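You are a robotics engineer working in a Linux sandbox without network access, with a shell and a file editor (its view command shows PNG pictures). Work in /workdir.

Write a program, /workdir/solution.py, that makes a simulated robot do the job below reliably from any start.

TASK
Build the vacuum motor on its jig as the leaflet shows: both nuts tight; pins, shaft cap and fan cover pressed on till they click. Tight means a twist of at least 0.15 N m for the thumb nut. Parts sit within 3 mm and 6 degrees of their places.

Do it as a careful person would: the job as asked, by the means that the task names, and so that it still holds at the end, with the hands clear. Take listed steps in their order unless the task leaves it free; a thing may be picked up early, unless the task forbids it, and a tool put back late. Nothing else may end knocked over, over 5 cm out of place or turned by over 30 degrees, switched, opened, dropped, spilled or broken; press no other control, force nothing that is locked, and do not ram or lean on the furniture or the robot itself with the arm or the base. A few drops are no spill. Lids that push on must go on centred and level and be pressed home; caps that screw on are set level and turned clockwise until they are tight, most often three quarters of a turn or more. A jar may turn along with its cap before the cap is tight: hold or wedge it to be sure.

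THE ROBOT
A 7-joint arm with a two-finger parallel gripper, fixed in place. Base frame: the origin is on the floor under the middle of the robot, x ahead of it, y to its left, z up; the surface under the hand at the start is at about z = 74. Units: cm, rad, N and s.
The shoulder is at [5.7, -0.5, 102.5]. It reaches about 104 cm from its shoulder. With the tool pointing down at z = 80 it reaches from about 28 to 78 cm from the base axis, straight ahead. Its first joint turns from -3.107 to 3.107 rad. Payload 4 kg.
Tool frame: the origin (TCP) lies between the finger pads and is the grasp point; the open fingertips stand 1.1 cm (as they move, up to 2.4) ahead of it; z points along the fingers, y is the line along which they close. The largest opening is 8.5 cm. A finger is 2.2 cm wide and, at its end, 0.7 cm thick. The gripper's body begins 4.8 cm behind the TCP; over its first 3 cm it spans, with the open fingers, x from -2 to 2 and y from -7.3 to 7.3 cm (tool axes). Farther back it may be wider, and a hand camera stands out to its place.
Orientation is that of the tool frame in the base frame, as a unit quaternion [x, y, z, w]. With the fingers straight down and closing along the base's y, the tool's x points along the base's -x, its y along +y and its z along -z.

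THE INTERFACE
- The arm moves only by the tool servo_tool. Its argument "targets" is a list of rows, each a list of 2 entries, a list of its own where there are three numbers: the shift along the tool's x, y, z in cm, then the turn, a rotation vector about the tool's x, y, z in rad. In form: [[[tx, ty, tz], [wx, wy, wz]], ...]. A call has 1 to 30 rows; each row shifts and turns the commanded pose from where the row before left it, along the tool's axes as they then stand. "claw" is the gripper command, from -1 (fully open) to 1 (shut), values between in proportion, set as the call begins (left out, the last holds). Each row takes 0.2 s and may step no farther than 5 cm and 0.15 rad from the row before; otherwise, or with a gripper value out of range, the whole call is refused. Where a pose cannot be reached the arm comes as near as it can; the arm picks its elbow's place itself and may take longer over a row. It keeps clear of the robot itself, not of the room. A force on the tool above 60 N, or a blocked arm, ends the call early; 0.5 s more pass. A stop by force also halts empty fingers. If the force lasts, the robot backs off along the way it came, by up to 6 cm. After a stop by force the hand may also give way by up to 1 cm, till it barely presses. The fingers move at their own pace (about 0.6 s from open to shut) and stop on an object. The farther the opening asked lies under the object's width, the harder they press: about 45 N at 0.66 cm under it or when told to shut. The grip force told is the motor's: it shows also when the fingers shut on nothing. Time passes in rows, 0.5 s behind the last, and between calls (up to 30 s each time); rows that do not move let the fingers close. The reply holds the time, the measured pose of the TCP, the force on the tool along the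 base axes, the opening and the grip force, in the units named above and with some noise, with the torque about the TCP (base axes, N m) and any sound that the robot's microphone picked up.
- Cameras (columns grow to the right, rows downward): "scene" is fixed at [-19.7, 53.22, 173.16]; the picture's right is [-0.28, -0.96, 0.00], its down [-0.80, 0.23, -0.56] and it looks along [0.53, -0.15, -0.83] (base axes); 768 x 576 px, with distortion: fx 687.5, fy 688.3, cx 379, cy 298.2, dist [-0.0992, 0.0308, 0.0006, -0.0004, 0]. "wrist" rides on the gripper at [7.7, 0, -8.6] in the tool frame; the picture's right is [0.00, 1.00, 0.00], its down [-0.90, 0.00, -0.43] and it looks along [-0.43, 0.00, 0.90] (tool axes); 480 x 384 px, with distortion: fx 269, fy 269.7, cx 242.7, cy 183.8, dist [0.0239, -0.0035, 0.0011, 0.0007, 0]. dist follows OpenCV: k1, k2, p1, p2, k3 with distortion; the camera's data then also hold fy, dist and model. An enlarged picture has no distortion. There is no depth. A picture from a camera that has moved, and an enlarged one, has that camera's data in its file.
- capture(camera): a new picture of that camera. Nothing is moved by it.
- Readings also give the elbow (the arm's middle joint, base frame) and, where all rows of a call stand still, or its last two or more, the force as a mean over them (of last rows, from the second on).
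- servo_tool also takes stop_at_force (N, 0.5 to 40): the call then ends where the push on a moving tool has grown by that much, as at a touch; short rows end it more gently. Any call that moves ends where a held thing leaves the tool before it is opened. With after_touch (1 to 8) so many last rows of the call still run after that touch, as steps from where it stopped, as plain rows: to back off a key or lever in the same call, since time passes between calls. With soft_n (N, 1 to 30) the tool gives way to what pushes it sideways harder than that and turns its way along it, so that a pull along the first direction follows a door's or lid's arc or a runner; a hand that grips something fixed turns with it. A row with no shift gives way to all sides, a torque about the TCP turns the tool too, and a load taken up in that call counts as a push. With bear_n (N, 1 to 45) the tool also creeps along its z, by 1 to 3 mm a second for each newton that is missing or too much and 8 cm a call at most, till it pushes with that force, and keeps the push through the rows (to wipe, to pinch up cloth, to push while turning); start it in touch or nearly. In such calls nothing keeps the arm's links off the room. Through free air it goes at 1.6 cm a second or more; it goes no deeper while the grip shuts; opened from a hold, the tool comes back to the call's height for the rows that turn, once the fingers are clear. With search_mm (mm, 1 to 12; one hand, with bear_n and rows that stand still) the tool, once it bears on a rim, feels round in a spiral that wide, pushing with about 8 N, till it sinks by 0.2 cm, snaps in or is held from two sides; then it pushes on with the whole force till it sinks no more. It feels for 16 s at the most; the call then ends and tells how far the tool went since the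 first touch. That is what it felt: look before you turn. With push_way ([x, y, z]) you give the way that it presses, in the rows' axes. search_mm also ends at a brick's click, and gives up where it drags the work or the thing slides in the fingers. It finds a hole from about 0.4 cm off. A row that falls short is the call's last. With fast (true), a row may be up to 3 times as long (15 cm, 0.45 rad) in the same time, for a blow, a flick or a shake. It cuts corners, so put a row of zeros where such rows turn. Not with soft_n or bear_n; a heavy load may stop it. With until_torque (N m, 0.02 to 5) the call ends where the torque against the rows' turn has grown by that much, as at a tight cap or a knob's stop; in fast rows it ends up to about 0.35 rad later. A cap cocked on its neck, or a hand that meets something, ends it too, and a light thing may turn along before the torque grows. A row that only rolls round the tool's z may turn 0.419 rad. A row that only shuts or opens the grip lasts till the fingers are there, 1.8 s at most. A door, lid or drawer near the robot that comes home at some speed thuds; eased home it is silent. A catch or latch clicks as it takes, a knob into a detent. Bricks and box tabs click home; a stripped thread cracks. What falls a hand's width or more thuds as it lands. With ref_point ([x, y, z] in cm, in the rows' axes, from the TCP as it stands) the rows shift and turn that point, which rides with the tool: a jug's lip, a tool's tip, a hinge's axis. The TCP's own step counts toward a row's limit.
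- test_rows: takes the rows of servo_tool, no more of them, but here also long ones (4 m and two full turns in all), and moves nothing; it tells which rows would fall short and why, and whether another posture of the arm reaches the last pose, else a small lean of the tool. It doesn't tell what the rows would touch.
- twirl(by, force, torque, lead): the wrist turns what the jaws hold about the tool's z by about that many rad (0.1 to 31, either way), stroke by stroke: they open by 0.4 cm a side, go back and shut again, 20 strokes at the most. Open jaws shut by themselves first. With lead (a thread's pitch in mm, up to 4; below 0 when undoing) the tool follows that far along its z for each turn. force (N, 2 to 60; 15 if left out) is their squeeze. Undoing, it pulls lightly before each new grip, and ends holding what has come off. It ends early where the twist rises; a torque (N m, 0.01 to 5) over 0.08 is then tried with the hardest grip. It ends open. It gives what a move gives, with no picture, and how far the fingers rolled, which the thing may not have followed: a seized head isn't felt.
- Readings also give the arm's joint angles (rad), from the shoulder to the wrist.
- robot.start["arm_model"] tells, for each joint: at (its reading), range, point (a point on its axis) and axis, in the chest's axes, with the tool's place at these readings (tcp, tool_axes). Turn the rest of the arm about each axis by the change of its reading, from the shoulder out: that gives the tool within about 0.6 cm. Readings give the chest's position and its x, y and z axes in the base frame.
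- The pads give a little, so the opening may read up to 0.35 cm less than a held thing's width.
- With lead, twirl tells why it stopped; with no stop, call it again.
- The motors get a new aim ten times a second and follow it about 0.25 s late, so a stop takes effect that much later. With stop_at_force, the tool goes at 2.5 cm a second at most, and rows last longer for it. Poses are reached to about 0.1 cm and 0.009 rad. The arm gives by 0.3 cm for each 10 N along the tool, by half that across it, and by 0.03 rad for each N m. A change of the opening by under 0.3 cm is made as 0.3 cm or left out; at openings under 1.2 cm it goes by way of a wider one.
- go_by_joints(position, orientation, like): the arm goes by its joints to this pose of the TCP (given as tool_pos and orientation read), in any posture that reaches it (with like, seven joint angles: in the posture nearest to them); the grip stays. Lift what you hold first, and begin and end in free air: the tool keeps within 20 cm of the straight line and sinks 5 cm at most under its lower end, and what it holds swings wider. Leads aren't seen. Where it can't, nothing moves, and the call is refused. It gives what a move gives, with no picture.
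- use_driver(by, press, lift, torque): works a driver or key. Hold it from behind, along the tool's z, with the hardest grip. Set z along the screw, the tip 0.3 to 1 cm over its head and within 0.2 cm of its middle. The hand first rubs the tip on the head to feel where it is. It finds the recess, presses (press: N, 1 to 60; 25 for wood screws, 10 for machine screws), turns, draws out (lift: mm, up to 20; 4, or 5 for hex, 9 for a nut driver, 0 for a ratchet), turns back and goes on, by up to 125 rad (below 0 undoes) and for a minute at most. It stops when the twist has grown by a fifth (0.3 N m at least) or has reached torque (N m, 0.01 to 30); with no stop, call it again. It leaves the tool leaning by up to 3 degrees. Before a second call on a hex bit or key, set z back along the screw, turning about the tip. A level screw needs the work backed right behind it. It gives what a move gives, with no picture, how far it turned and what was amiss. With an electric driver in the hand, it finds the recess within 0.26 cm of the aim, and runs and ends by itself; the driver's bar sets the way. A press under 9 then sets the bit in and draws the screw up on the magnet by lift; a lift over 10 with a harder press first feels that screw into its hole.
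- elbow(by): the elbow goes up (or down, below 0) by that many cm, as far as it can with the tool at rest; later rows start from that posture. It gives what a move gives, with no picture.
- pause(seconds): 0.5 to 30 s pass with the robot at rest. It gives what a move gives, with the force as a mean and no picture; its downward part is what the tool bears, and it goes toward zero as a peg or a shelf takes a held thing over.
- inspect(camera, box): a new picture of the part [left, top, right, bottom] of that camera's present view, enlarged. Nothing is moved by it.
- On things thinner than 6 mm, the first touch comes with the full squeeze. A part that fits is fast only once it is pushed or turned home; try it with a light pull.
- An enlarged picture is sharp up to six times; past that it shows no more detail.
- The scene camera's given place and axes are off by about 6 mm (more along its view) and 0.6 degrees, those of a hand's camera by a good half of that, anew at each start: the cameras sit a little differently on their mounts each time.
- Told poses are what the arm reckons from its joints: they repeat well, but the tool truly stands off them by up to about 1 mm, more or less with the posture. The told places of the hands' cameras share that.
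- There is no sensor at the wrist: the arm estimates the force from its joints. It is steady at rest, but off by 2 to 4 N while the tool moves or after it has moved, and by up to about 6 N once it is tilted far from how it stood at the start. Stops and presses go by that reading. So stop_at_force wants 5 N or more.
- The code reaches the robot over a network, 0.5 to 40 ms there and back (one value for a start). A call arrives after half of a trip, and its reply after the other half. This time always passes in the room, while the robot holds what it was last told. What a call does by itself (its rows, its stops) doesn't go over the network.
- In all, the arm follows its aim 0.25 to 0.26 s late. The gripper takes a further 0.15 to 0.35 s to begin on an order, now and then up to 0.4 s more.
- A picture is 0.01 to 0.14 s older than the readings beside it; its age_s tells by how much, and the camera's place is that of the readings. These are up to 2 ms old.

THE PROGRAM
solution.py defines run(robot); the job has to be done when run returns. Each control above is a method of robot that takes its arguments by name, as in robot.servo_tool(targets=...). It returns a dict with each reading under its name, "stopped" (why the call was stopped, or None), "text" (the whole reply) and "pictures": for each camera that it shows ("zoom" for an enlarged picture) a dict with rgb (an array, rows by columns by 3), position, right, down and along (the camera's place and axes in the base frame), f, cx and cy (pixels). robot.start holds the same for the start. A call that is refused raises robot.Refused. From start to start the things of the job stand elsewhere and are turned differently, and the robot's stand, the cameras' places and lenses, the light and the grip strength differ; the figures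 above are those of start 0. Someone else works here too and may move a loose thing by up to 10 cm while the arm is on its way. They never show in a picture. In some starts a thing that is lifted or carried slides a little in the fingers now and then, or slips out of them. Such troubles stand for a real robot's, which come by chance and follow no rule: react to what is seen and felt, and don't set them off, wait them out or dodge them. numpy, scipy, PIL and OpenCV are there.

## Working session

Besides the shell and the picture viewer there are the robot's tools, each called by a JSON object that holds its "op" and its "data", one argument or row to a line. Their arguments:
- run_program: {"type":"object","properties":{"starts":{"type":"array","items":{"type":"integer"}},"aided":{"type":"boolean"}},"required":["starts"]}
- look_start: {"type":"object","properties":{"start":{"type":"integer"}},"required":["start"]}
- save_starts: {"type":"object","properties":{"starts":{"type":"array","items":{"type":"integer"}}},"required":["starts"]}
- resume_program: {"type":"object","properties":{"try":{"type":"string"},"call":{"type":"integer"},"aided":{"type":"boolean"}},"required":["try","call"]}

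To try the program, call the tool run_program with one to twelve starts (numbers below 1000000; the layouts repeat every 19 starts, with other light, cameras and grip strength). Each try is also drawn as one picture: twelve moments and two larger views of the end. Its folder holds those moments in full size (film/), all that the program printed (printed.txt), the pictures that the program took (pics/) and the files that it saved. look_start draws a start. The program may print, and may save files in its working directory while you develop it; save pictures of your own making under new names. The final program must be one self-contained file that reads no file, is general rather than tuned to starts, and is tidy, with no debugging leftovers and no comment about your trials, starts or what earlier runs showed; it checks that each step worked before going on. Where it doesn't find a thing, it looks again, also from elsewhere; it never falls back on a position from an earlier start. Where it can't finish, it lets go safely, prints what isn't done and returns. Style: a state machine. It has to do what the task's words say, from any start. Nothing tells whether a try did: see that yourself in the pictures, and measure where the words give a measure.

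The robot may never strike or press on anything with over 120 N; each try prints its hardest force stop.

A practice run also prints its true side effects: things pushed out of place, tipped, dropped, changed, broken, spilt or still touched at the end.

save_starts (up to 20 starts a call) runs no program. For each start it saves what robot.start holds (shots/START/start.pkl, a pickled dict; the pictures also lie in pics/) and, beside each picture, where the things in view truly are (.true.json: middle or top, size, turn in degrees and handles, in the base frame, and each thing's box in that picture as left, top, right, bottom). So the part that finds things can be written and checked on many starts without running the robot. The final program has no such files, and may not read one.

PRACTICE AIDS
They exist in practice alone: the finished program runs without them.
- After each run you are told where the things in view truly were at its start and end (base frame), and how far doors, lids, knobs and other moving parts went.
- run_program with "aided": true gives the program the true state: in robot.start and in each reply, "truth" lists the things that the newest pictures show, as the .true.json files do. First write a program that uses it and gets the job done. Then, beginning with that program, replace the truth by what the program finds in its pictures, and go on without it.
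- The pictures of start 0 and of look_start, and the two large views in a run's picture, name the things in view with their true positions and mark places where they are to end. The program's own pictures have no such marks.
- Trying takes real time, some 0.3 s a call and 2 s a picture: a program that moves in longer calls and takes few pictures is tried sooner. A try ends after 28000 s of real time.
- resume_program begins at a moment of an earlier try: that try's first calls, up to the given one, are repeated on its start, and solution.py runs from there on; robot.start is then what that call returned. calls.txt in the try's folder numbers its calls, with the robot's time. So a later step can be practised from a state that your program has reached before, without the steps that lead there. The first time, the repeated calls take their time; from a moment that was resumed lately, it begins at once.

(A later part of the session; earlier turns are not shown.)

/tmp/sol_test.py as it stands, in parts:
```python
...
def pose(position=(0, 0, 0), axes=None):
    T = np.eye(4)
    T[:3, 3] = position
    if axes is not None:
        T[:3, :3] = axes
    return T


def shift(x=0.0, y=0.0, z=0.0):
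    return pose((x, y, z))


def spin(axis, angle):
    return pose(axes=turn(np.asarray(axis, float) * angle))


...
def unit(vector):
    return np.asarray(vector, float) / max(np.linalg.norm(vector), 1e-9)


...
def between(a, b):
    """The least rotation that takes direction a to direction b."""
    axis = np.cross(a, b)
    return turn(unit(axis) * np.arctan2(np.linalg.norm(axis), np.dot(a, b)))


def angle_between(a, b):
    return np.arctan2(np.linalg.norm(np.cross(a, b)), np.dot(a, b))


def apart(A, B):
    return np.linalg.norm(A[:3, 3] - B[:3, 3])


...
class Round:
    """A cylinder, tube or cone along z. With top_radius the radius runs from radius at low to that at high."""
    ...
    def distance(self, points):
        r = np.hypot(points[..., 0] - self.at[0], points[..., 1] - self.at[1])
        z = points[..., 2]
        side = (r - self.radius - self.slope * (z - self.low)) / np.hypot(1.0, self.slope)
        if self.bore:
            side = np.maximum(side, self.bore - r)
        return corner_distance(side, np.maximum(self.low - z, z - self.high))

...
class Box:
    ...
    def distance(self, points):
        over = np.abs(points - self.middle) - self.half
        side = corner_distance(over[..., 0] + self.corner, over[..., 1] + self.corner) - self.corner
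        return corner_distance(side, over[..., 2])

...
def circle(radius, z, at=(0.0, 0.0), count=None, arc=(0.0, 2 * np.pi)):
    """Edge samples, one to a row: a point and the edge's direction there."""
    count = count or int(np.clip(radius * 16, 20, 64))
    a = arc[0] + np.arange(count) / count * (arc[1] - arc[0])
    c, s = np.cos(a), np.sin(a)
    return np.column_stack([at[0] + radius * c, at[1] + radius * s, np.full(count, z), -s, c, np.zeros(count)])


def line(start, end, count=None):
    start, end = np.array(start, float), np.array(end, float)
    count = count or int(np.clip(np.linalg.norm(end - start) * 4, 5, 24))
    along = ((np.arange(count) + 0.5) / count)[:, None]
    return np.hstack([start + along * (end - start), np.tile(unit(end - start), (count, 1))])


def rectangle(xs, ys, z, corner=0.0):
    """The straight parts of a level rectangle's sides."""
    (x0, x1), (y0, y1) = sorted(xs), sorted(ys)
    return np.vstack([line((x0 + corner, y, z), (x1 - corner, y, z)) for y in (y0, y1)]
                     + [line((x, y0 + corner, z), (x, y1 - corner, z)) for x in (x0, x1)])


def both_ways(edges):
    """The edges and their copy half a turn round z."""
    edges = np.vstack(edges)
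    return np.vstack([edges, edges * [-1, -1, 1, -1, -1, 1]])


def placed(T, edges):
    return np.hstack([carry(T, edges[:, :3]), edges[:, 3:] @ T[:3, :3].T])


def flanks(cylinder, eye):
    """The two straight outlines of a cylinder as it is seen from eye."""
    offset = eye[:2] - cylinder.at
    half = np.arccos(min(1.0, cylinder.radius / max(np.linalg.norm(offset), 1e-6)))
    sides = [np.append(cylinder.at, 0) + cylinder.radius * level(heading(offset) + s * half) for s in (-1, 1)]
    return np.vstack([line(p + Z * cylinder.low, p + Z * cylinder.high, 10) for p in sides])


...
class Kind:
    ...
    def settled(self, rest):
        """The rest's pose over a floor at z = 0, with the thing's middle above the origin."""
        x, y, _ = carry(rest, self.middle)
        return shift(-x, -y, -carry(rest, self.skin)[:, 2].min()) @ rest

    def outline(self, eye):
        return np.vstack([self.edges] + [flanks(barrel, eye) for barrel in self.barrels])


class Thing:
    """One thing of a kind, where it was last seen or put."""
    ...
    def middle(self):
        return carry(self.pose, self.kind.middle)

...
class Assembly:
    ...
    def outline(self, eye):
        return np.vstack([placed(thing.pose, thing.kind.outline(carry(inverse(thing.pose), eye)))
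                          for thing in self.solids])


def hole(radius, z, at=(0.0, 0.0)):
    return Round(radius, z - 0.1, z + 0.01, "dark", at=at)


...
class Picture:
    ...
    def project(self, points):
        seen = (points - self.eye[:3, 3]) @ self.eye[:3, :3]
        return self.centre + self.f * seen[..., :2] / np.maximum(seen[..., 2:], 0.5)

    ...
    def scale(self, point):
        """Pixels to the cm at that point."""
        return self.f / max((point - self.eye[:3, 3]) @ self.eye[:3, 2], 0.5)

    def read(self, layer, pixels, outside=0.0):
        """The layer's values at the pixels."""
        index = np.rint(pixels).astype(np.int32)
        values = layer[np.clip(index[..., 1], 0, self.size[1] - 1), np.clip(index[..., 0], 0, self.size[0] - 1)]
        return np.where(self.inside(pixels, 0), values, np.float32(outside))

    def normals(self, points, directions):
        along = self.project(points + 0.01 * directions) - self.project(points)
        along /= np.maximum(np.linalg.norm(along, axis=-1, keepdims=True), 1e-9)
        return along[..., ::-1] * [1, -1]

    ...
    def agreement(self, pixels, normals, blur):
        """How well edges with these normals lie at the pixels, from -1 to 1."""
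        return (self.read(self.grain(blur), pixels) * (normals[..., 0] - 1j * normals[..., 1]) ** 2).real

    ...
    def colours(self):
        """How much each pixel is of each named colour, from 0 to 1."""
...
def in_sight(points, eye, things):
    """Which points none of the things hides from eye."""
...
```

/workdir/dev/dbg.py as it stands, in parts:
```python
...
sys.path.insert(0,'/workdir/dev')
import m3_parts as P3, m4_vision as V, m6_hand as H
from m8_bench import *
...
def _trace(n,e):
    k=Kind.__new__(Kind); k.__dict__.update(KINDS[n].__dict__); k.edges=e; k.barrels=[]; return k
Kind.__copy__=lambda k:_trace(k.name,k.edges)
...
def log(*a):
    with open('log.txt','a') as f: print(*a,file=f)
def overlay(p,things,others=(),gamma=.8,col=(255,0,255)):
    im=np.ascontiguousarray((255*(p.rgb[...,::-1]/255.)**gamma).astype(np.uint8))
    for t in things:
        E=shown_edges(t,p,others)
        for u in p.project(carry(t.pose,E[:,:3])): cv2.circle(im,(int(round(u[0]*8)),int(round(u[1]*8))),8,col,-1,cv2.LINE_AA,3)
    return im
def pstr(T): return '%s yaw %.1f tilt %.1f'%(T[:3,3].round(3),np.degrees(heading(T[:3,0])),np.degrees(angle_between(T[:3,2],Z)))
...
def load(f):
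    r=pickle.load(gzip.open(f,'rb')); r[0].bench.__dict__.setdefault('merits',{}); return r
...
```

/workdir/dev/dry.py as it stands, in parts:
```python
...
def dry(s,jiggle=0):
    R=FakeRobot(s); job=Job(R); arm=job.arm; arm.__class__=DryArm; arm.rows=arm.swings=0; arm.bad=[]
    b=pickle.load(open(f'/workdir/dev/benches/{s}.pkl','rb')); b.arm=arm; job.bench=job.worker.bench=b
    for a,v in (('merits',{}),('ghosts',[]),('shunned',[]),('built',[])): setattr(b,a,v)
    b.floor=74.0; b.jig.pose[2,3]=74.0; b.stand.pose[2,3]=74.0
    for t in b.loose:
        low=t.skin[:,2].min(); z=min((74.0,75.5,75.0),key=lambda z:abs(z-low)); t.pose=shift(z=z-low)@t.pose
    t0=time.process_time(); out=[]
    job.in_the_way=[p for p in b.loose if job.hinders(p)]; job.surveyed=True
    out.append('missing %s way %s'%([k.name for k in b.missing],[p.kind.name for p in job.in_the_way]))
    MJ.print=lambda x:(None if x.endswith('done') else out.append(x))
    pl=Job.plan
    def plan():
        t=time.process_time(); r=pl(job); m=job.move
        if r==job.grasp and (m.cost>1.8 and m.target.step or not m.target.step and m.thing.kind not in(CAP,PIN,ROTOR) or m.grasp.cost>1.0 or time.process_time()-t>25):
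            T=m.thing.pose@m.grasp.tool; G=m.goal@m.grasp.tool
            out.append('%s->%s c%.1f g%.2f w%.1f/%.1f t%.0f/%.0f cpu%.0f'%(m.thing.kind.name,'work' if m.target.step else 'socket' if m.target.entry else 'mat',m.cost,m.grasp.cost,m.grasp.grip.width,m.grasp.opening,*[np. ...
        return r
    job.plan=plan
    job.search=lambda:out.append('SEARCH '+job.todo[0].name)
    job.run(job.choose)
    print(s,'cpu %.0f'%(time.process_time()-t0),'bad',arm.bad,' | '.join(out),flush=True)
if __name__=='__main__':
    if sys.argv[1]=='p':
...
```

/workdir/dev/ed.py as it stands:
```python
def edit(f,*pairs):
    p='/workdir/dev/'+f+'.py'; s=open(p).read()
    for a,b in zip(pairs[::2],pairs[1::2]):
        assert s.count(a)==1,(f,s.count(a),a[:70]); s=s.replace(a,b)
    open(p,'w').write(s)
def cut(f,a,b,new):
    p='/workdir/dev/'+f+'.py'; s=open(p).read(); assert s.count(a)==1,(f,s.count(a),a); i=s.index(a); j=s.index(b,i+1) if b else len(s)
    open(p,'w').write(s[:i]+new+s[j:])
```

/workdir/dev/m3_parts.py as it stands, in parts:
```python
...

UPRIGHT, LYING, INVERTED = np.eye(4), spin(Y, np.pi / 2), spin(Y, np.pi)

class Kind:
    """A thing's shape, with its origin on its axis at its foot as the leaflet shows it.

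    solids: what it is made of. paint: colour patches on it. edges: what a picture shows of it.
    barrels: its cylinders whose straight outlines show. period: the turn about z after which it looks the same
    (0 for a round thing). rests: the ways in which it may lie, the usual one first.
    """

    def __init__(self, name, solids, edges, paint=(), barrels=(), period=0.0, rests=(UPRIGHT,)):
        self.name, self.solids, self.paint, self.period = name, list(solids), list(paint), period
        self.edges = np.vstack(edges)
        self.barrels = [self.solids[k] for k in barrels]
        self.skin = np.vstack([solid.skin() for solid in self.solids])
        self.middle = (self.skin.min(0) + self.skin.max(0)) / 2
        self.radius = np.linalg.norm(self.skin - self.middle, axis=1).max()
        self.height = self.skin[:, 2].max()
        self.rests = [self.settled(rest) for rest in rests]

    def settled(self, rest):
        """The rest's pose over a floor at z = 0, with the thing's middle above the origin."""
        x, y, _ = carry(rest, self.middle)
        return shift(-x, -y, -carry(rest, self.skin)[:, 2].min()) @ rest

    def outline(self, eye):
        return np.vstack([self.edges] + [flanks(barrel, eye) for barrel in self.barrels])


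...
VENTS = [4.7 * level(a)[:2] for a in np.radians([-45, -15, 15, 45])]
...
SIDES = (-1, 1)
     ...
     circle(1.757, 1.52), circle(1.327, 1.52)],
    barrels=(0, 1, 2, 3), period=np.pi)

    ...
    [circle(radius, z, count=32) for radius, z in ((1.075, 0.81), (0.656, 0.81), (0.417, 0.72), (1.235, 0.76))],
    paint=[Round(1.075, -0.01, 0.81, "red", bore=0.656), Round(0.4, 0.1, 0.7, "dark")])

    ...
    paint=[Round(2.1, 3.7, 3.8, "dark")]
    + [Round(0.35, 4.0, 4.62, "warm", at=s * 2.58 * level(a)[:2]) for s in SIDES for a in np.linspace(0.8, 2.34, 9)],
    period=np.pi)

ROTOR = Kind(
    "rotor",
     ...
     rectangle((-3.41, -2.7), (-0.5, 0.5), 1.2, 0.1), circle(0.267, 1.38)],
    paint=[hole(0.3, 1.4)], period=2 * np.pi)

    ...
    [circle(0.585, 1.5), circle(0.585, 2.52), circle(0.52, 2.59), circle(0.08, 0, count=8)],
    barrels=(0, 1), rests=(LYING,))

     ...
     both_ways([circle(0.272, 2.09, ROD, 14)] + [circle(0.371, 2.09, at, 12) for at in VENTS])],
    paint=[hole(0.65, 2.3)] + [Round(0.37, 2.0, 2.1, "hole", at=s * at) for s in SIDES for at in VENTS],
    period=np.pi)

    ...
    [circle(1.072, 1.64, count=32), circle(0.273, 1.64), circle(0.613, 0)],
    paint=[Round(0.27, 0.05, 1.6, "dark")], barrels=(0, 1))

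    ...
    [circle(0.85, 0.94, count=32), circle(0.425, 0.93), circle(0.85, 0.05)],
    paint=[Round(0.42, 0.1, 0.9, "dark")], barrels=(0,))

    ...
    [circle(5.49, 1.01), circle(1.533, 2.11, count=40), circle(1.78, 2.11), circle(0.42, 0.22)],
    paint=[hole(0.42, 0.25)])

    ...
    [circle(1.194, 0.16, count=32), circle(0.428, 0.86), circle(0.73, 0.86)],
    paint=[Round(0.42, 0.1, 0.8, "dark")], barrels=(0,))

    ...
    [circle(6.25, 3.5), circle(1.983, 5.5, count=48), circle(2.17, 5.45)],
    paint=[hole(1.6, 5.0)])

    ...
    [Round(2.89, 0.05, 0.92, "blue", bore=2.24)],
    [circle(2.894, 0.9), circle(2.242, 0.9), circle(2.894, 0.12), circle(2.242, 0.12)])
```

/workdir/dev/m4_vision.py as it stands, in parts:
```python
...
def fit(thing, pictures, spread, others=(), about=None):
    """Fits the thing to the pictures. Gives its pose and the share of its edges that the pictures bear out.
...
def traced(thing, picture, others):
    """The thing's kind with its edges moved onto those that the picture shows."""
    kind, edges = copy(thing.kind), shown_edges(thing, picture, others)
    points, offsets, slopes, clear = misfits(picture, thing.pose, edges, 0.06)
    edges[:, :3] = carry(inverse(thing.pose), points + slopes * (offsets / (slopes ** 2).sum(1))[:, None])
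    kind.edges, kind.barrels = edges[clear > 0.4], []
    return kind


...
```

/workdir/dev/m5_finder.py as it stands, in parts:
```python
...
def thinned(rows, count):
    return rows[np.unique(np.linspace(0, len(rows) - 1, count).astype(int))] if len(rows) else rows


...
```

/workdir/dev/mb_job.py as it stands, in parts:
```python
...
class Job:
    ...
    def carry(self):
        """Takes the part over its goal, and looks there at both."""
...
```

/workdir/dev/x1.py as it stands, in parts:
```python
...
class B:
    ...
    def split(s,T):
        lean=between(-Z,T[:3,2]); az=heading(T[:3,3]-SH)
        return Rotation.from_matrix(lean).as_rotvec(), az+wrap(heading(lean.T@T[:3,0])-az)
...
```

```bash
cd /workdir/dev && cat > /tmp/e.py <<'E'
from ed import *
edit('m3_parts',
'''    (0 for a round thing). rests: the ways in which it may lie, the usual one first.
    """

    def __init__(self, name, solids, edges, paint=(), barrels=(), period=0.0, rests=(UPRIGHT,)):
        self.name, self.solids, self.paint, self.period = name, list(solids), list(paint), period
        self.edges = np.vstack(edges)
''','''    (0 for a round thing). rests: the ways in which it may lie, the usual one first. most_tilt: how far from upright
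    it is looked for after a fall. underside: more edges, which count once it has toppled.
    """

    def __init__(self, name, solids, edges, paint=(), barrels=(), period=0.0, rests=(UPRIGHT,), most_tilt=np.pi,
                 underside=()):
        self.name, self.solids, self.paint, self.period = name, list(solids), list(paint), period
        self.edges, self.most_tilt, self.underside = np.vstack(edges), most_tilt, list(underside)
''',
'''        return np.vstack([self.edges] + [flanks(barrel, eye) for barrel in self.barrels])
''','''        underside = self.underside if unit(eye - self.middle)[2] < 0.3 else []
        return np.vstack([self.edges] + underside + [flanks(barrel, eye) for barrel in self.barrels])
''',
'UPRIGHT, LYING, INVERTED = np.eye(4), spin(Y, np.pi / 2), spin(Y, np.pi)',
'UPRIGHT, LEANING, LYING, INVERTED = (spin(Y, np.radians(tilt)) for tilt in (0, 60, 90, 180))\nEITHER_WAY_UP = 1.7',
'''    barrels=(0, 1, 2, 3), period=np.pi)''','''    barrels=(0, 1, 2, 3), period=np.pi, most_tilt=2.0)''',
'''Round(0.4, 0.1, 0.7, "dark")])''','''Round(0.4, 0.1, 0.7, "dark")],
    most_tilt=EITHER_WAY_UP, underside=[circle(1.235, 0.04, count=32)])''',
'''np.linspace(0.8, 2.34, 9)],
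    period=np.pi)''','''np.linspace(0.8, 2.34, 9)],
    period=np.pi, most_tilt=EITHER_WAY_UP,
    underside=[both_ways([line((2.9, -2.3, 0.8), (2.9, 2.3, 0.8), 14), line((-1, 4.15, 0.8), (1, 4.15, 0.8), 8),
                          circle(1.7, 0.8, (1.2, 2.45), 8, (0.2, 1.4)), circle(1.7, 0.8, (-1.2, 2.45), 8, (1.75, 2.95))])])''',
'''    paint=[hole(0.3, 1.4)], period=2 * np.pi)''','''    paint=[hole(0.3, 1.4)], period=2 * np.pi, most_tilt=EITHER_WAY_UP,
    underside=[rectangle((-2.7, 0.935), (-0.7, 0.7), 0, 0.1), rectangle((0.935, 2.39), (-0.995, 0.995), 0, 0.2)])''',
'''    barrels=(0, 1), rests=(LYING,))''','''    barrels=(0, 1), rests=(LYING, INVERTED))''',
'''for s in SIDES for at in VENTS],
    period=np.pi)''','''for s in SIDES for at in VENTS],
    period=np.pi, most_tilt=1.2)''',
'''    paint=[Round(0.27, 0.05, 1.6, "dark")], barrels=(0, 1))''','''    paint=[Round(0.27, 0.05, 1.6, "dark")], barrels=(0, 1), rests=(UPRIGHT, LYING, LEANING, INVERTED),
    underside=[circle(1.072, 0.8, count=32), circle(0.273, 0)])''',
'''    paint=[Round(0.42, 0.1, 0.9, "dark")], barrels=(0,))''','''    paint=[Round(0.42, 0.1, 0.9, "dark")], barrels=(0,), rests=(UPRIGHT, LYING), most_tilt=EITHER_WAY_UP)''',
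'''    paint=[hole(0.42, 0.25)])''','''    paint=[hole(0.42, 0.25)], most_tilt=1.2)''',
'''    paint=[Round(0.42, 0.1, 0.8, "dark")], barrels=(0,))''','''    paint=[Round(0.42, 0.1, 0.8, "dark")], barrels=(0,), rests=(UPRIGHT, spin(Y, 2.14), INVERTED),
    underside=[circle(0.428, 0), circle(1.194, 0, count=32)])''',
'''    paint=[hole(1.6, 5.0)])''','''    paint=[hole(1.6, 5.0)], most_tilt=1.2)''',
'''circle(2.242, 0.12)])''','''circle(2.242, 0.12)],
    most_tilt=EITHER_WAY_UP)''')
edit('m4_vision','kind.edges, kind.barrels = edges[clear > 0.4], []','kind.edges, kind.barrels, kind.underside = edges[clear > 0.4], [], []')
edit('dbg','k.edges=e; k.barrels=[];','k.edges=e; k.barrels=[]; k.underside=[];')
s=open('m5_finder.py').read()
s+='''

# ---------------------------------------------------------------- finding a thing that has tumbled

TUMBLE_PACE = 0.24


def attitudes(kind):
    """All the ways in which a thing of that kind may be turned, a small angle apart."""
    tilts = np.arccos(np.linspace(1, -1, int(4 * np.pi / TUMBLE_PACE ** 2)))
    rolls = np.linspace(0, kind.period, 1 + int(kind.period / TUMBLE_PACE), endpoint=False)
    return [spin(Z, 2.4 * k) @ spin(Y, tilt) @ spin(Z, roll)
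            for k, tilt in enumerate(tilts[tilts <= kind.most_tilt]) for roll in rolls]


@lru_cache(1000)
def edges_from(kind, way):
    """Some of the edges that a thing shows from that direction in its own axes, measured from its middle."""
    eye = kind.middle + 30 * unit(way)
    edges = kind.outline(eye)
    edges = edges[np.abs(edges[:, 3:] @ unit(way)) < 0.9]
    return placed(pose(-kind.middle), thinned(edges[in_sight(edges[:, :3], eye, [Thing(kind, UPRIGHT)])], 48))


def tint_of(kind, picture):
    """How much each pixel is of one of the kind's own colours."""
    names = {shape.colour for shape in kind.solids + kind.paint} - {None, "dark", "hole"}
    names = names & {"red", "blue", "warm"} or names
    return np.max([picture.colours[name] for name in names], axis=0).astype(np.float32)


def spots_for(kind, pictures, point, reach, pace, others, floor):
    """The places round the point where the middle of a thing might be: its colour shows, and something bears it."""
    span = np.arange(-reach, reach + pace, pace)
    spots = point + np.stack(np.meshgrid(span, span, span[point[2] + span > floor + 0.3]), -1).reshape(-1, 3)
    shown = 0
    for picture in pictures:
        layer = cv2.dilate(tint_of(kind, picture), np.ones((1 + int(1.8 * kind.radius * picture.scale(point)),) * 2))
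        shown = shown + (picture.read(layer, picture.project(spots)) > 0.4)
    spots = spots[shown >= min(len(pictures), 2)]
    room = np.min([spots[:, 2] - floor] + [other.distance(spots) for other in others
                                           if other.distance(point) < 1.8 * reach + kind.radius], axis=0)
    return spots[(room < 0.8 * kind.radius + pace) & (room > (0.25 if kind.radius < 3 else -1.0))]


def hunt(kind, pictures, point, reach, others, floor):
    """Looks round the point for a thing that may lie anyhow and on anything, in pictures from several sides.
    Gives its likeliest pose and the share of its edges that the pictures bear out."""
    pace, guesses = np.clip(kind.radius / 8, 0.2, 0.7), []
    spots = spots_for(kind, pictures, point, reach, pace, others, floor)
    views = [(picture, picture.inside(picture.project(spots))) for picture in pictures]
    counts = np.maximum(sum(inside for _, inside in views), min(len(pictures), 2))
    for axes in attitudes(kind) if len(spots) else ():
        scores = np.zeros(len(spots))
        above = spots[:, 2] + carry(axes, kind.skin - kind.middle)[:, 2].min() > floor - 1.5 * pace
        for picture, inside in views:
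            way = tuple(np.round(5 * unit((picture.eye[:3, 3] - point) @ axes[:3, :3])))
            edges, chosen = placed(axes, edges_from(kind, way)), inside & above
            if len(edges) and chosen.any():
                scores[chosen] += picture.agreement(picture.project(spots[chosen, None] + edges[:, :3]),
                                                    picture.normals(point + edges[:, :3], edges[:, 3:]),
                                                    0.5 * pace * picture.scale(point)).sum(1) / max(len(edges), 30)
        best = np.argmax(scores / counts)
        guesses.append((scores[best] / counts[best], pose(spots[best]) @ axes @ pose(-kind.middle)))
    found = [(UPRIGHT, 0.0)]
    for _, place in sorted(guesses, key=lambda guess: -guess[0])[:24]:
        for spread in ([pace] * 3 + [0.15] * 3, [0.1] * 3 + [0.04] * 3):
            place, borne = fit(Thing(kind, place), pictures, spread, others)
        skin = carry(place, kind.skin)
        if skin[:, 2].min() > floor - 0.3 and all(other.distance(skin).min() > -0.5 for other in others):
            found.append((place, borne))
    return max(found, key=lambda pair: pair[1])


def at_rest(thing, floor):
    """The nearest pose in which the thing lies on the floor in one of its rests."""
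    kind, up = thing.kind, thing.pose[2, :3]
    ups = [(rest @ spin(Z, roll))[2, :3] for rest in kind.rests for roll in np.arange(0, 2 * np.pi, kind.period or 0.02)]
    axes = thing.pose[:3, :3] @ between(max(ups, key=up.dot), up)
    return shift(*thing.middle[:2], floor) @ kind.settled(pose(axes=axes))
'''
open('m5_finder.py','w').write(s)
E
./py /tmp/e.py; cat > th.py <<'E'
import dbg,pickle,sys,glob,time
from dbg import *
def test(f,reach=2.0,point=None,show=None):
    thing,P,spread,others,about,r=pickle.load(open(f,'rb'))
    others=[o for o in others if o.kind is not thing.kind or apart(o.pose,r[0])>1.5]
    t=Thing(thing.kind,r[0]); t0=time.process_time()
    pl,b=hunt(t.kind,P,t.middle+[.5,-.4,.3] if point is None else np.array(point),reach,others,74.0)
    n=Thing(t.kind,pl); print(t.kind.name,'was %.2f now %.2f'%(r[1],b),'off',(n.middle-t.middle).round(2),'axis %.2f'%angle_between(pl[:3,2],r[0][:3,2]),pstr(pl),'cpu %.0f'%(time.process_time()-t0),flush=True)
    if show: cv2.imwrite(show,np.hstack([overlay(p,[n],others) for p in P]))
if __name__=='__main__':
    run=sys.argv[1]; seen=set(); L=[l.split() for l in open('/workdir/runs/%s/log.txt'%run) if l.startswith('FIT') and ' examine ' in l]
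    for l in L:
        name=' '.join(l[3:l.index('step')]); b=float(l[l.index('borne')+1])
        if b>.5 and name not in seen: seen.add(name); test('/workdir/runs/%s/fits/%s.pkl'%(run,l[1]))
E
cat > /tmp/t.py <<'E'
from th import *
test('/workdir/runs/038_start36/fits/f0102_021.pkl',5,[46,35,81.3],'/tmp/v/f.png')
E
(timeout 560 ./py th.py 038_start35 > /tmp/o1 2>&1 &) ; timeout 560 ./py /tmp/t.py; sleep 120; cat /tmp/o1
```

```text
end frame was 0.24 now 0.68 off [-1.03 -0.24  0.39] axis 0.19 [43.402 34.803 76.013] yaw 150.6 tilt 6.3 cpu 28
end frame was 0.66 now 0.66 off [ 0. -0. -0.] axis 0.00 [60.415 20.92  75.357] yaw -45.4 tilt 0.2 cpu 14
bearing was 0.79 now 0.83 off [-0.01  0.05  0.04] axis 0.10 [60.361 20.991 76.783] yaw 0.1 tilt 5.6 cpu 5
stator was 0.60 now 0.61 off [-0.   -0.    0.01] axis 0.00 [60.444 20.828 79.867] yaw 135.4 tilt 0.4 cpu 12
rotor was 0.64 now 0.16 off [ 1.3   1.14 -0.92] axis 1.24 [74.385 -1.86  78.116] yaw 43.4 tilt 71.1 cpu 7
brush holder was 0.82 now 0.44 off [ 2.48 -0.21 -0.01] axis 0.70 [65.305 17.066 78.347] yaw -121.5 tilt 40.6 cpu 33
lock pin was 0.77 now 0.61 off [-0.01 -0.    1.42] axis 3.11 [73.715  5.439 79.711] yaw 139.6 tilt 178.7 cpu 4
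fan bracket was 0.66 now 0.54 off [ 0. -0. -0.] axis 0.00 [60.503 20.853 83.617] yaw 165.2 tilt 0.1 cpu 7
thumb nut was 0.69 now 0.44 off [0.   0.13 0.05] axis 0.26 [62.915 23.712 85.748] yaw -100.4 tilt 14.6 cpu 6
spacer was 0.67 now 0.40 off [-0.46 -0.66  0.45] axis 1.50 [60.306 20.6   87.584] yaw -131.5 tilt 86.1 cpu 4
impeller was 0.74 now 0.75 off [ 0.  0. -0.] axis 0.00 [60.477 20.935 87.741] yaw 72.6 tilt 0.4 cpu 5
collar was 0.62 now 0.36 off [0.45 0.11 0.1 ] axis 2.69 [60.787 21.036 88.721] yaw 164.4 tilt 155.1 cpu 9
shaft cap was 0.74 now 0.74 off [-0.01  0.    0.  ] axis 0.01 [60.544 20.897 88.959] yaw -85.3 tilt 0.6 cpu 5
fan cover was 0.60 now 0.61 off [ 0.   -0.01 -0.03] axis 0.00 [60.34  20.912 85.625] yaw -85.0 tilt 0.6 cpu 5
inlet seal was 0.88 now 0.88 off [-0.   -0.    0.01] axis 0.00 [60.387 20.961 90.704] yaw -117.5 tilt 0.9 cpu 4
```

```bash
cd /workdir; ls dev; wc -l dev/m*.py; ls runs | tail -20
```

```text
__pycache__
benches
build.py
cal2.py
calib0.py
dbg.py
delta0.npy
dry.py
ed.py
fake.py
leaf.py
lg.sh
look.py
m1_geometry.py
m2_shapes.py
m3_parts.py
m4_vision.py
m5_finder.py
m6_hand.py
m7_arm.py
m8_bench.py
m9_plan.py
ma_build.py
mb_job.py
meas.py
meas2.py
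meas3.py
meas4.py
mkb.py
mont.py
old_m9.py
old_ma.py
old_vision.py
py
sm.py
sv.py
t1.py
tf.py
tf2.py
th.py
tl.py
top.py
tp.py
tp2.py
tp3.py
use.sh
util.py
x0.py
x1.py
   100 dev/m1_geometry.py
    98 dev/m2_shapes.py
   215 dev/m3_parts.py
   242 dev/m4_vision.py
   214 dev/m5_finder.py
   141 dev/m6_hand.py
   144 dev/m7_arm.py
   228 dev/m8_bench.py
   248 dev/m9_plan.py
   222 dev/ma_build.py
   359 dev/mb_job.py
    37 dev/meas.py
    61 dev/meas2.py
    24 dev/meas3.py
    20 dev/meas4.py
     7 dev/mkb.py
    12 dev/mont.py
  2372 total
032_start22
033_start20
034_start23
034_start24
034_start25
034_start26
034_start40
035_start0
035_start19
036_start19
037_start27
037_start28
037_start29
037_start30
037_start31
038_start32
038_start33
038_start34
038_start35
038_start36
```

```bash
cd /workdir/dev; cat mb_job.py
```

```text
from ma_build import *


# ---------------------------------------------------------------- the leaflet's steps

class Step:
    """One part to build in. place is its pose on the end frame; entry, caught, release and way are those of its Target.

    finish: what makes it fast: "press", "click" (pressed till it clicks) or "screw".
    """

    def __init__(self, name, kind, place, entry, caught, release=0.0, way=Z, finish=None):
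        self.name, self.kind, self.place, self.way, self.finish = name, kind, place, way, finish
        self.entry, self.caught, self.release = entry, caught, release


HALF_TURN = spin(Z, np.pi)
STEPS = [
    Step("end frame", FRAME, shift(), 1.2, 0.7),
    Step("lower bearing", BEARING, shift(z=0.9), 0.7, 1.0, 0.68, finish="press"),
    Step("stator", STATOR, shift(z=4.35), 6.6, 5.5),
    Step("rotor", ROTOR, shift(z=0.5), 8.5, 1.6),
    Step("first brush holder", HOLDER, shift(*PIN_HOLE, 2.36), 4.2, 1.5, way=X),
    Step("second brush holder", HOLDER, HALF_TURN @ shift(*PIN_HOLE, 2.36), 4.2, 1.5, way=X),
    Step("first lock pin", PIN, shift(*PIN_HOLE, 2.66), 1.5, 1.0, 0.55, finish="click"),
    Step("second lock pin", PIN, shift(*-PIN_HOLE, 2.66), 1.5, 1.0, 0.55, finish="click"),
    Step("fan bracket", BRACKET, shift(z=8.2), 4.6, 1.5),
    Step("upper bearing", BEARING, shift(z=10.5), 3.9, 3.5, 0.72, finish="press"),
    Step("first thumb nut", NUT, shift(*ROD, 10.29), 1.4, 0.9, 0.2, finish="screw"),
    Step("second thumb nut", NUT, shift(*-ROD, 10.29), 1.4, 0.9, 0.2, finish="screw"),
    Step("spacer", SPACER, shift(z=11.3), 3.1, 2.65),
    Step("impeller", IMPELLER, shift(z=12.3), 2.1, 1.5),
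    Step("collar", COLLAR, shift(z=12.5), 1.9, 1.6, 1.55),
    Step("shaft cap", CAP, shift(z=13.42), 1.0, 0.65, 0.45, finish="click"),
    Step("fan cover", COVER, shift(z=10.0), 4.6, 0.8, 0.3, finish="click"),
    Step("inlet seal", SEAL, shift(z=14.38), 1.1, 1.1, 0.75, finish="press"),
]
MOST_SETBACKS, MOST_MOVES, MOST_PRESSES = 7, 14, 4


class BadHold(Trouble):
    """The part can't be put in as it sits in the fingers."""


class Job:
    """The state machine. Each state is a method that does its part and returns the next state; where something
    goes wrong, it raises Trouble, which leads to the state recover."""

    def __init__(self, robot):
        self.robot, self.arm = robot, Arm(robot)
        self.bench = Bench(self.arm)
        self.worker = Worker(self.arm, self.bench)
        self.todo = list(STEPS)
        self.in_the_way = []
        self.part = self.move = self.lost = self.trouble = None
        self.setbacks = self.moves = self.presses = self.clicks = 0
        self.surveyed = self.fast = False

    def run(self, state):
        while state:
            try:
                state = state()
            except (Trouble, self.robot.Refused, ArithmeticError, LookupError, ValueError, cv2.error) as trouble:
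                print(f"{self.todo[0].name}: {trouble}")
                self.trouble, self.setbacks = trouble, self.setbacks + 1
                state = self.recover if self.setbacks < MOST_SETBACKS + 3 else None
        print("Not done: " + ", ".join(step.name for step in self.todo) if self.todo else "The motor is built.")

    # ------------------------------------------------------------ what the states go by

    @property
    def base(self):
        """The things on which the present move puts its part."""
        if self.move.target.step:
            return self.bench.built or [self.bench.jig]
        return [self.bench.stand]

    def place_of(self, step):
        frame = self.bench.built[0].pose if self.bench.built else self.bench.jig.pose @ shift(z=PLATE_TOP)
        return frame @ step.place

    def target_for(self, part):
        """Where the part goes next: into the work, or first to where it stands the right way up."""
        kind, up = part.kind, part.pose[2, 2]
        if up > 0.8:
            step = next(step for step in self.todo if step.kind is kind)
            goals = [(self.place_of(step) @ own_turn, 0.0) for own_turn in turns_of(kind.period)]
            return Target(goals, GRIPS[kind][:1], step.way, step.entry, step.release, step.caught, step)
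        if up > -0.5 and kind in (ROTOR, PIN):
            return self.socket(kind)
        return on_the_mat(self.bench, part, UPRIGHT if up > -0.5 else LYING)

    def socket(self, kind):
        """The target of standing the rotor or a pin in the stand, so that it can be taken from above."""
        seats, entry, release = ([(*SOCKET, 0.42)], 2.8, 0.0) if kind is ROTOR else ([(*at, 1.65) for at in PIN_RESTS], 1.5, 0.8)
        seats = [self.bench.stand.pose @ shift(*seat) for seat in seats]
        others = [other for other in self.bench.loose if other is not self.part]
        goals = [(seat @ own_turn, 0.0) for seat in seats for own_turn in turns_of(0.0)
                 if gap_between(Thing(kind, seat), others, 0.2) >= 0.2]
        return Target(goals, GRIPS[kind][1:2], Z, entry, release, 1.0)

    def hinders(self, part):
        """Whether the part lies where the work will be, or would be hard to take once the work has grown."""
        bench, fixtures = self.bench, [thing for thing in self.bench.things() if thing not in self.bench.loose]
        work = [Thing(step.kind, self.place_of(step)) for step in STEPS]
        before = work[:max(k for k, step in enumerate(STEPS) if step.kind is part.kind)]
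        return bool(before) and (gap_between(part, work, 1.5) < 1.5 or Planner(bench, part, fixtures + before).hardship()
                                 >= Planner(bench, part, fixtures).hardship() + 0.6)

    def next_move(self, planner, target):
        """The part's move to the target, or to a free place if it is in the way or goes on more easily from there."""
        move = None if self.part in self.in_the_way else planner.best(target)
        if move is None or move.cost > (1.8 if target.step else 3.0 if target.entry else 4.0):
            halt, onward = planner.halt(target)
            if self.part in self.in_the_way or onward + 1.2 < (move.cost if move else np.inf):
                return halt
        return move

    def blocker(self, target):
        """The loose part that most likely keeps the present one from getting to the target."""
        bench, part = self.bench, self.part
        spots = np.array([part.middle] + [goal[:3, 3] for goal, _ in target.goals[:1]])
        near = sorted((other for other in bench.loose if other not in self.in_the_way + [part]),
                      key=lambda other: other.distance(spots).min())[:4]
        for gone in [[other] for other in near] + [near[:2], near]:
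            planner = Planner(bench, part, [thing for thing in bench.things(but=part) if thing not in gone])
            if gone and self.next_move(planner, target):
                return gone[0]
        if part in self.in_the_way:
            self.in_the_way.remove(part)
        raise Trouble(f"there is no way to move the {part.kind.name}")

    def lose(self, part):
        self.lost = part
        self.bench.lose(part)
        return self.search

    # ------------------------------------------------------------ the states

    def survey(self):
        """Finds the fixtures and the parts, and measures the camera against the jig."""
        bench, pictures = self.bench, []
        for offset in (0.0, 0.23):
            overview = self.arm.overview()
            if bench.leaflet is None:
                bench.find_leaflet(overview)
            bench.map_table(pictures + [overview])
            pictures += bench.sweep(offset)
            if not bench.find_fixtures(pictures):
                continue
            if self.arm.mounts is not None:
                bench.calibrate(pictures)
            bench.find_missing(pictures)
            if bench.leaflet and not bench.missing:
                break
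        if not bench.find_fixtures(pictures):
            raise Trouble("the jig and its stand don't show")
        bench.map_table(pictures)
        self.in_the_way, self.surveyed = [part for part in bench.loose if self.hinders(part)], True
        return self.choose

    def choose(self):
        """Settles which part is handled next."""
        bench, self.move = self.bench, None
        if not self.todo:
            return None
        self.in_the_way = [part for part in self.in_the_way if part in bench.loose]
        place = self.place_of(self.todo[0])
        parts = self.in_the_way[-1:] or [part for part in bench.loose if part.kind is self.todo[0].kind]
        if not parts:
            return self.search
        self.part = self.part if self.part in parts else min(parts, key=lambda part: apart(part.pose, place))
        return self.locate

    def locate(self):
        self.bench.merits.pop(self.part, None)
        if self.worker.locate(self.part):
            return self.plan
        self.bench.ghosts.append(self.part)
        return self.lose(self.part)

    def search(self):
        """Looks for a part that has gone: round where it was last, from several sides, then all over the bench."""
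        bench, lost, self.lost = self.bench, self.lost, None
        kind = lost.kind if lost else self.todo[0].kind
        point, count = lost and np.append(lost.middle[:2], bench.floor), bench.missing.count(kind)
        looks = [(bench.look_round, point, *way) for way in ((0.0, 0.0), (1.5, 0.2), (-1.5, 0.2))] if lost else []
        for look, *how in looks + [(bench.sweep, 0.16 * (self.setbacks % 3))]:
            known = list(bench.loose)
            bench.review(look(*how))
            if not bench.built:
                self.in_the_way += [part for part in bench.loose if part not in known and self.hinders(part)]
            if bench.missing.count(kind) < count:
                return self.choose
        bench.ghosts.clear()
        raise Trouble(f"the {kind.name} doesn't show anywhere")

    def plan(self):
        """Plans the part's next move: straight on, by way of a handier place, or after a neighbour has made room."""
        part, self.moves = self.part, self.moves + 1
        if self.moves > MOST_MOVES + 3 * len(self.bench.loose) * (not self.bench.built):
            return self.give_up
        target = self.target_for(part)
        move = self.next_move(Planner(self.bench, part, self.bench.things(but=part)), target)
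        if move is None:
            self.in_the_way.append(self.blocker(target))
            return self.choose
        self.move, self.presses, self.fast, self.clicks = move, 0, False, self.arm.clicks
        return self.grasp

    def grasp(self):
        move = self.move
        self.worker.take(self.part, move.grasp)
        height, aside, _ = offsets(self.part.pose, move.goal, move.target.way)
        if move.target.step and aside < 0.3 and -0.5 < height < move.target.entry - 0.3:
            return self.insert
        self.worker.lift()
        return self.carry

    def carry(self):
        """Takes the part over its goal, and looks there at both."""
        arm, bench, worker = self.arm, self.bench, self.worker
        for _ in range(3):
            move = self.move
            bench.travel(worker.hover(move.target, move.goal))
            borne, slid = worker.look_in_hand(self.part)
            if borne < LIKELY:
                raise BadHold(f"the {self.part.kind.name} doesn't show as it was taken")
            if not slid:
                break
            held = Grasp(move.grasp.grip, inverse(self.part.pose) @ arm.pose, 0.0)
            other = Planner(bench, self.part, bench.things(but=self.part)).best(move.target, held)
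            if other is None:
                raise BadHold(f"the {self.part.kind.name} has slid too far in the fingers")
            move.grasp, move.goal = held, other.goal
        near = worker.tool_for(move.target, move.goal, move.target.entry + 2.0)
        if apart(arm.pose, near) > 1.0:
            bench.travel(near)
        if move.target.entry:
            move.sighted = worker.sight(self.base, [arm.picture(Assembly(self.base).skin)])
        return self.insert

    def insert(self):
        move = self.move
        if not self.worker.insert(move.target, move.sighted @ move.goal):
            raise Trouble(f"the {self.part.kind.name} doesn't go in" if move.target.entry else "the place isn't free")
        return self.release

    def release(self):
        step = self.move.target.step
        if step and step.finish == "screw":
            self.fast = self.worker.screw(self.move.sighted @ self.move.goal)
            self.arm.rise(5.0)
        else:
            self.worker.let_go(self.move.grasp)
        if self.move.target.entry:
            return self.check
        self.part.pose = self.move.goal
        if self.part in self.in_the_way:
            self.in_the_way.remove(self.part)
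        return self.choose

    def check(self):
        """Looks at how the part sits, and goes on, presses it, or takes it up again."""
        part, move, step = self.part, self.move, self.move.target.step
        motion, place = self.worker.examine(part, move.goal, move.target, self.base)
        if place is None:
            self.setbacks += 1
            return self.lose(part)
        part.pose = inverse(motion) @ place
        if not step:
            part.pose = place
            return self.plan
        height, aside, tilt = offsets(part.pose @ pose(part.kind.middle), move.goal @ pose(part.kind.middle), step.way)
        self.follow(motion)
        pressed = step.finish in ("press", "click") and self.presses < MOST_PRESSES and (not self.fast or height > 0.2)
        if aside > 0.3 + 0.05 * height * pressed or tilt > (0.16 if pressed else 0.09):
            raise Trouble(f"the {part.kind.name} sits askew")
        if pressed:
            return self.press
        if height > 0.28 or (step.finish == "screw" and not self.fast):
            raise Trouble(f"the {part.kind.name} isn't home")
        return self.accept

    def follow(self, motion):
        """Takes over how far the work has shifted and turned within its play on the jig."""
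        if self.bench.built:
            motion = shift(*motion[:2, 3]) @ spin(Z, heading(motion[:3, 0]))
            for thing in self.bench.built + [self.part]:
                thing.pose = motion @ thing.pose
            self.move.goal = motion @ self.move.goal

    def press(self):
        clicks, self.presses = self.todo[0].finish == "click", self.presses + 1
        self.fast = self.worker.press(self.part, self.move.goal, clicks, self.presses > 1)
        self.fast = self.fast or (clicks and self.arm.clicks > self.clicks)
        return self.check

    def accept(self):
        bench, part, step = self.bench, self.part, self.todo.pop(0)
        off = inverse(self.move.goal) @ part.pose
        part.pose = self.move.goal @ (UPRIGHT if bench.built else shift(*off[:2, 3]) @ spin(Z, heading(off[:3, 0])))
        bench.loose.remove(part)
        bench.built.append(part)
        bench.shunned.clear()
        self.setbacks = self.moves = 0
        print(f"{step.name}: done")
        return self.choose

    def recover(self):
        """Gets the hand clear after a setback, and settles where to go on from."""
        arm, move, part = self.arm, self.move, self.part
        if move and not isinstance(self.trouble, Dropped):
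            self.bench.shunned.append(arm.pose)
        if arm.held:
            height, aside, _ = offsets(part.pose, move.goal, move.target.way)
            if aside < 1.5 and height < move.target.entry + 1.0:
                arm.move(pose(move.goal[:3, :3] @ move.target.way * (move.target.entry + 1.5 - height)) @ arm.aim, 1.0, 1.0)
            again = move.target.entry and self.setbacks % 3 and self.setbacks < MOST_SETBACKS
            return self.carry if again and not isinstance(self.trouble, BadHold) else self.put_down
        arm.rise(4.0)
        if self.setbacks >= MOST_SETBACKS:
            return self.give_up
        if not self.surveyed:
            return self.survey
        if isinstance(self.trouble, Dropped):
            self.bench.ghosts.clear()
            near = move.target.step and offsets(part.pose, move.goal, Z)[1] < 6
            return self.check if near else self.lose(part)
        return self.choose

    def put_down(self):
        """Sets the held part down where it can be taken afresh; where no such place can be reached, straight down."""
        bench, part = self.bench, self.part
        held = Grasp(self.move.grasp.grip, inverse(part.pose) @ self.arm.pose, 0.0)
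        targets = ([self.socket(part.kind)] if part.kind in (ROTOR, PIN) else []) + [
            on_the_mat(bench, part, rest @ own_turn) for rest in part.kind.rests[:2]
            for own_turn in (turns_of(0.0, np.pi / 6) if abs(rest[2, 2]) < 0.5 else [UPRIGHT])]
        moves = [move for target in targets if (move := Planner(bench, part, bench.things(but=part)).best(target, held))]
        if moves and self.setbacks <= MOST_SETBACKS:
            move = self.move = min(moves, key=lambda move: move.cost)
            bench.travel(self.worker.tool_for(move.target, move.goal, move.target.entry + 3.0))
            self.worker.insert(move.target, move.goal)
            place = move.goal
        else:
            self.arm.feel(-Z * (self.arm.pose[2, 3] - bench.floor), 8)
            place = part.pose
        self.worker.let_go(held)
        part.pose = place
        return self.give_up if self.setbacks >= MOST_SETBACKS else self.choose

    def give_up(self):
        self.arm.rise(6.0)
        return None


def run(robot):
    job = Job(robot)
    job.run(job.survey)
```

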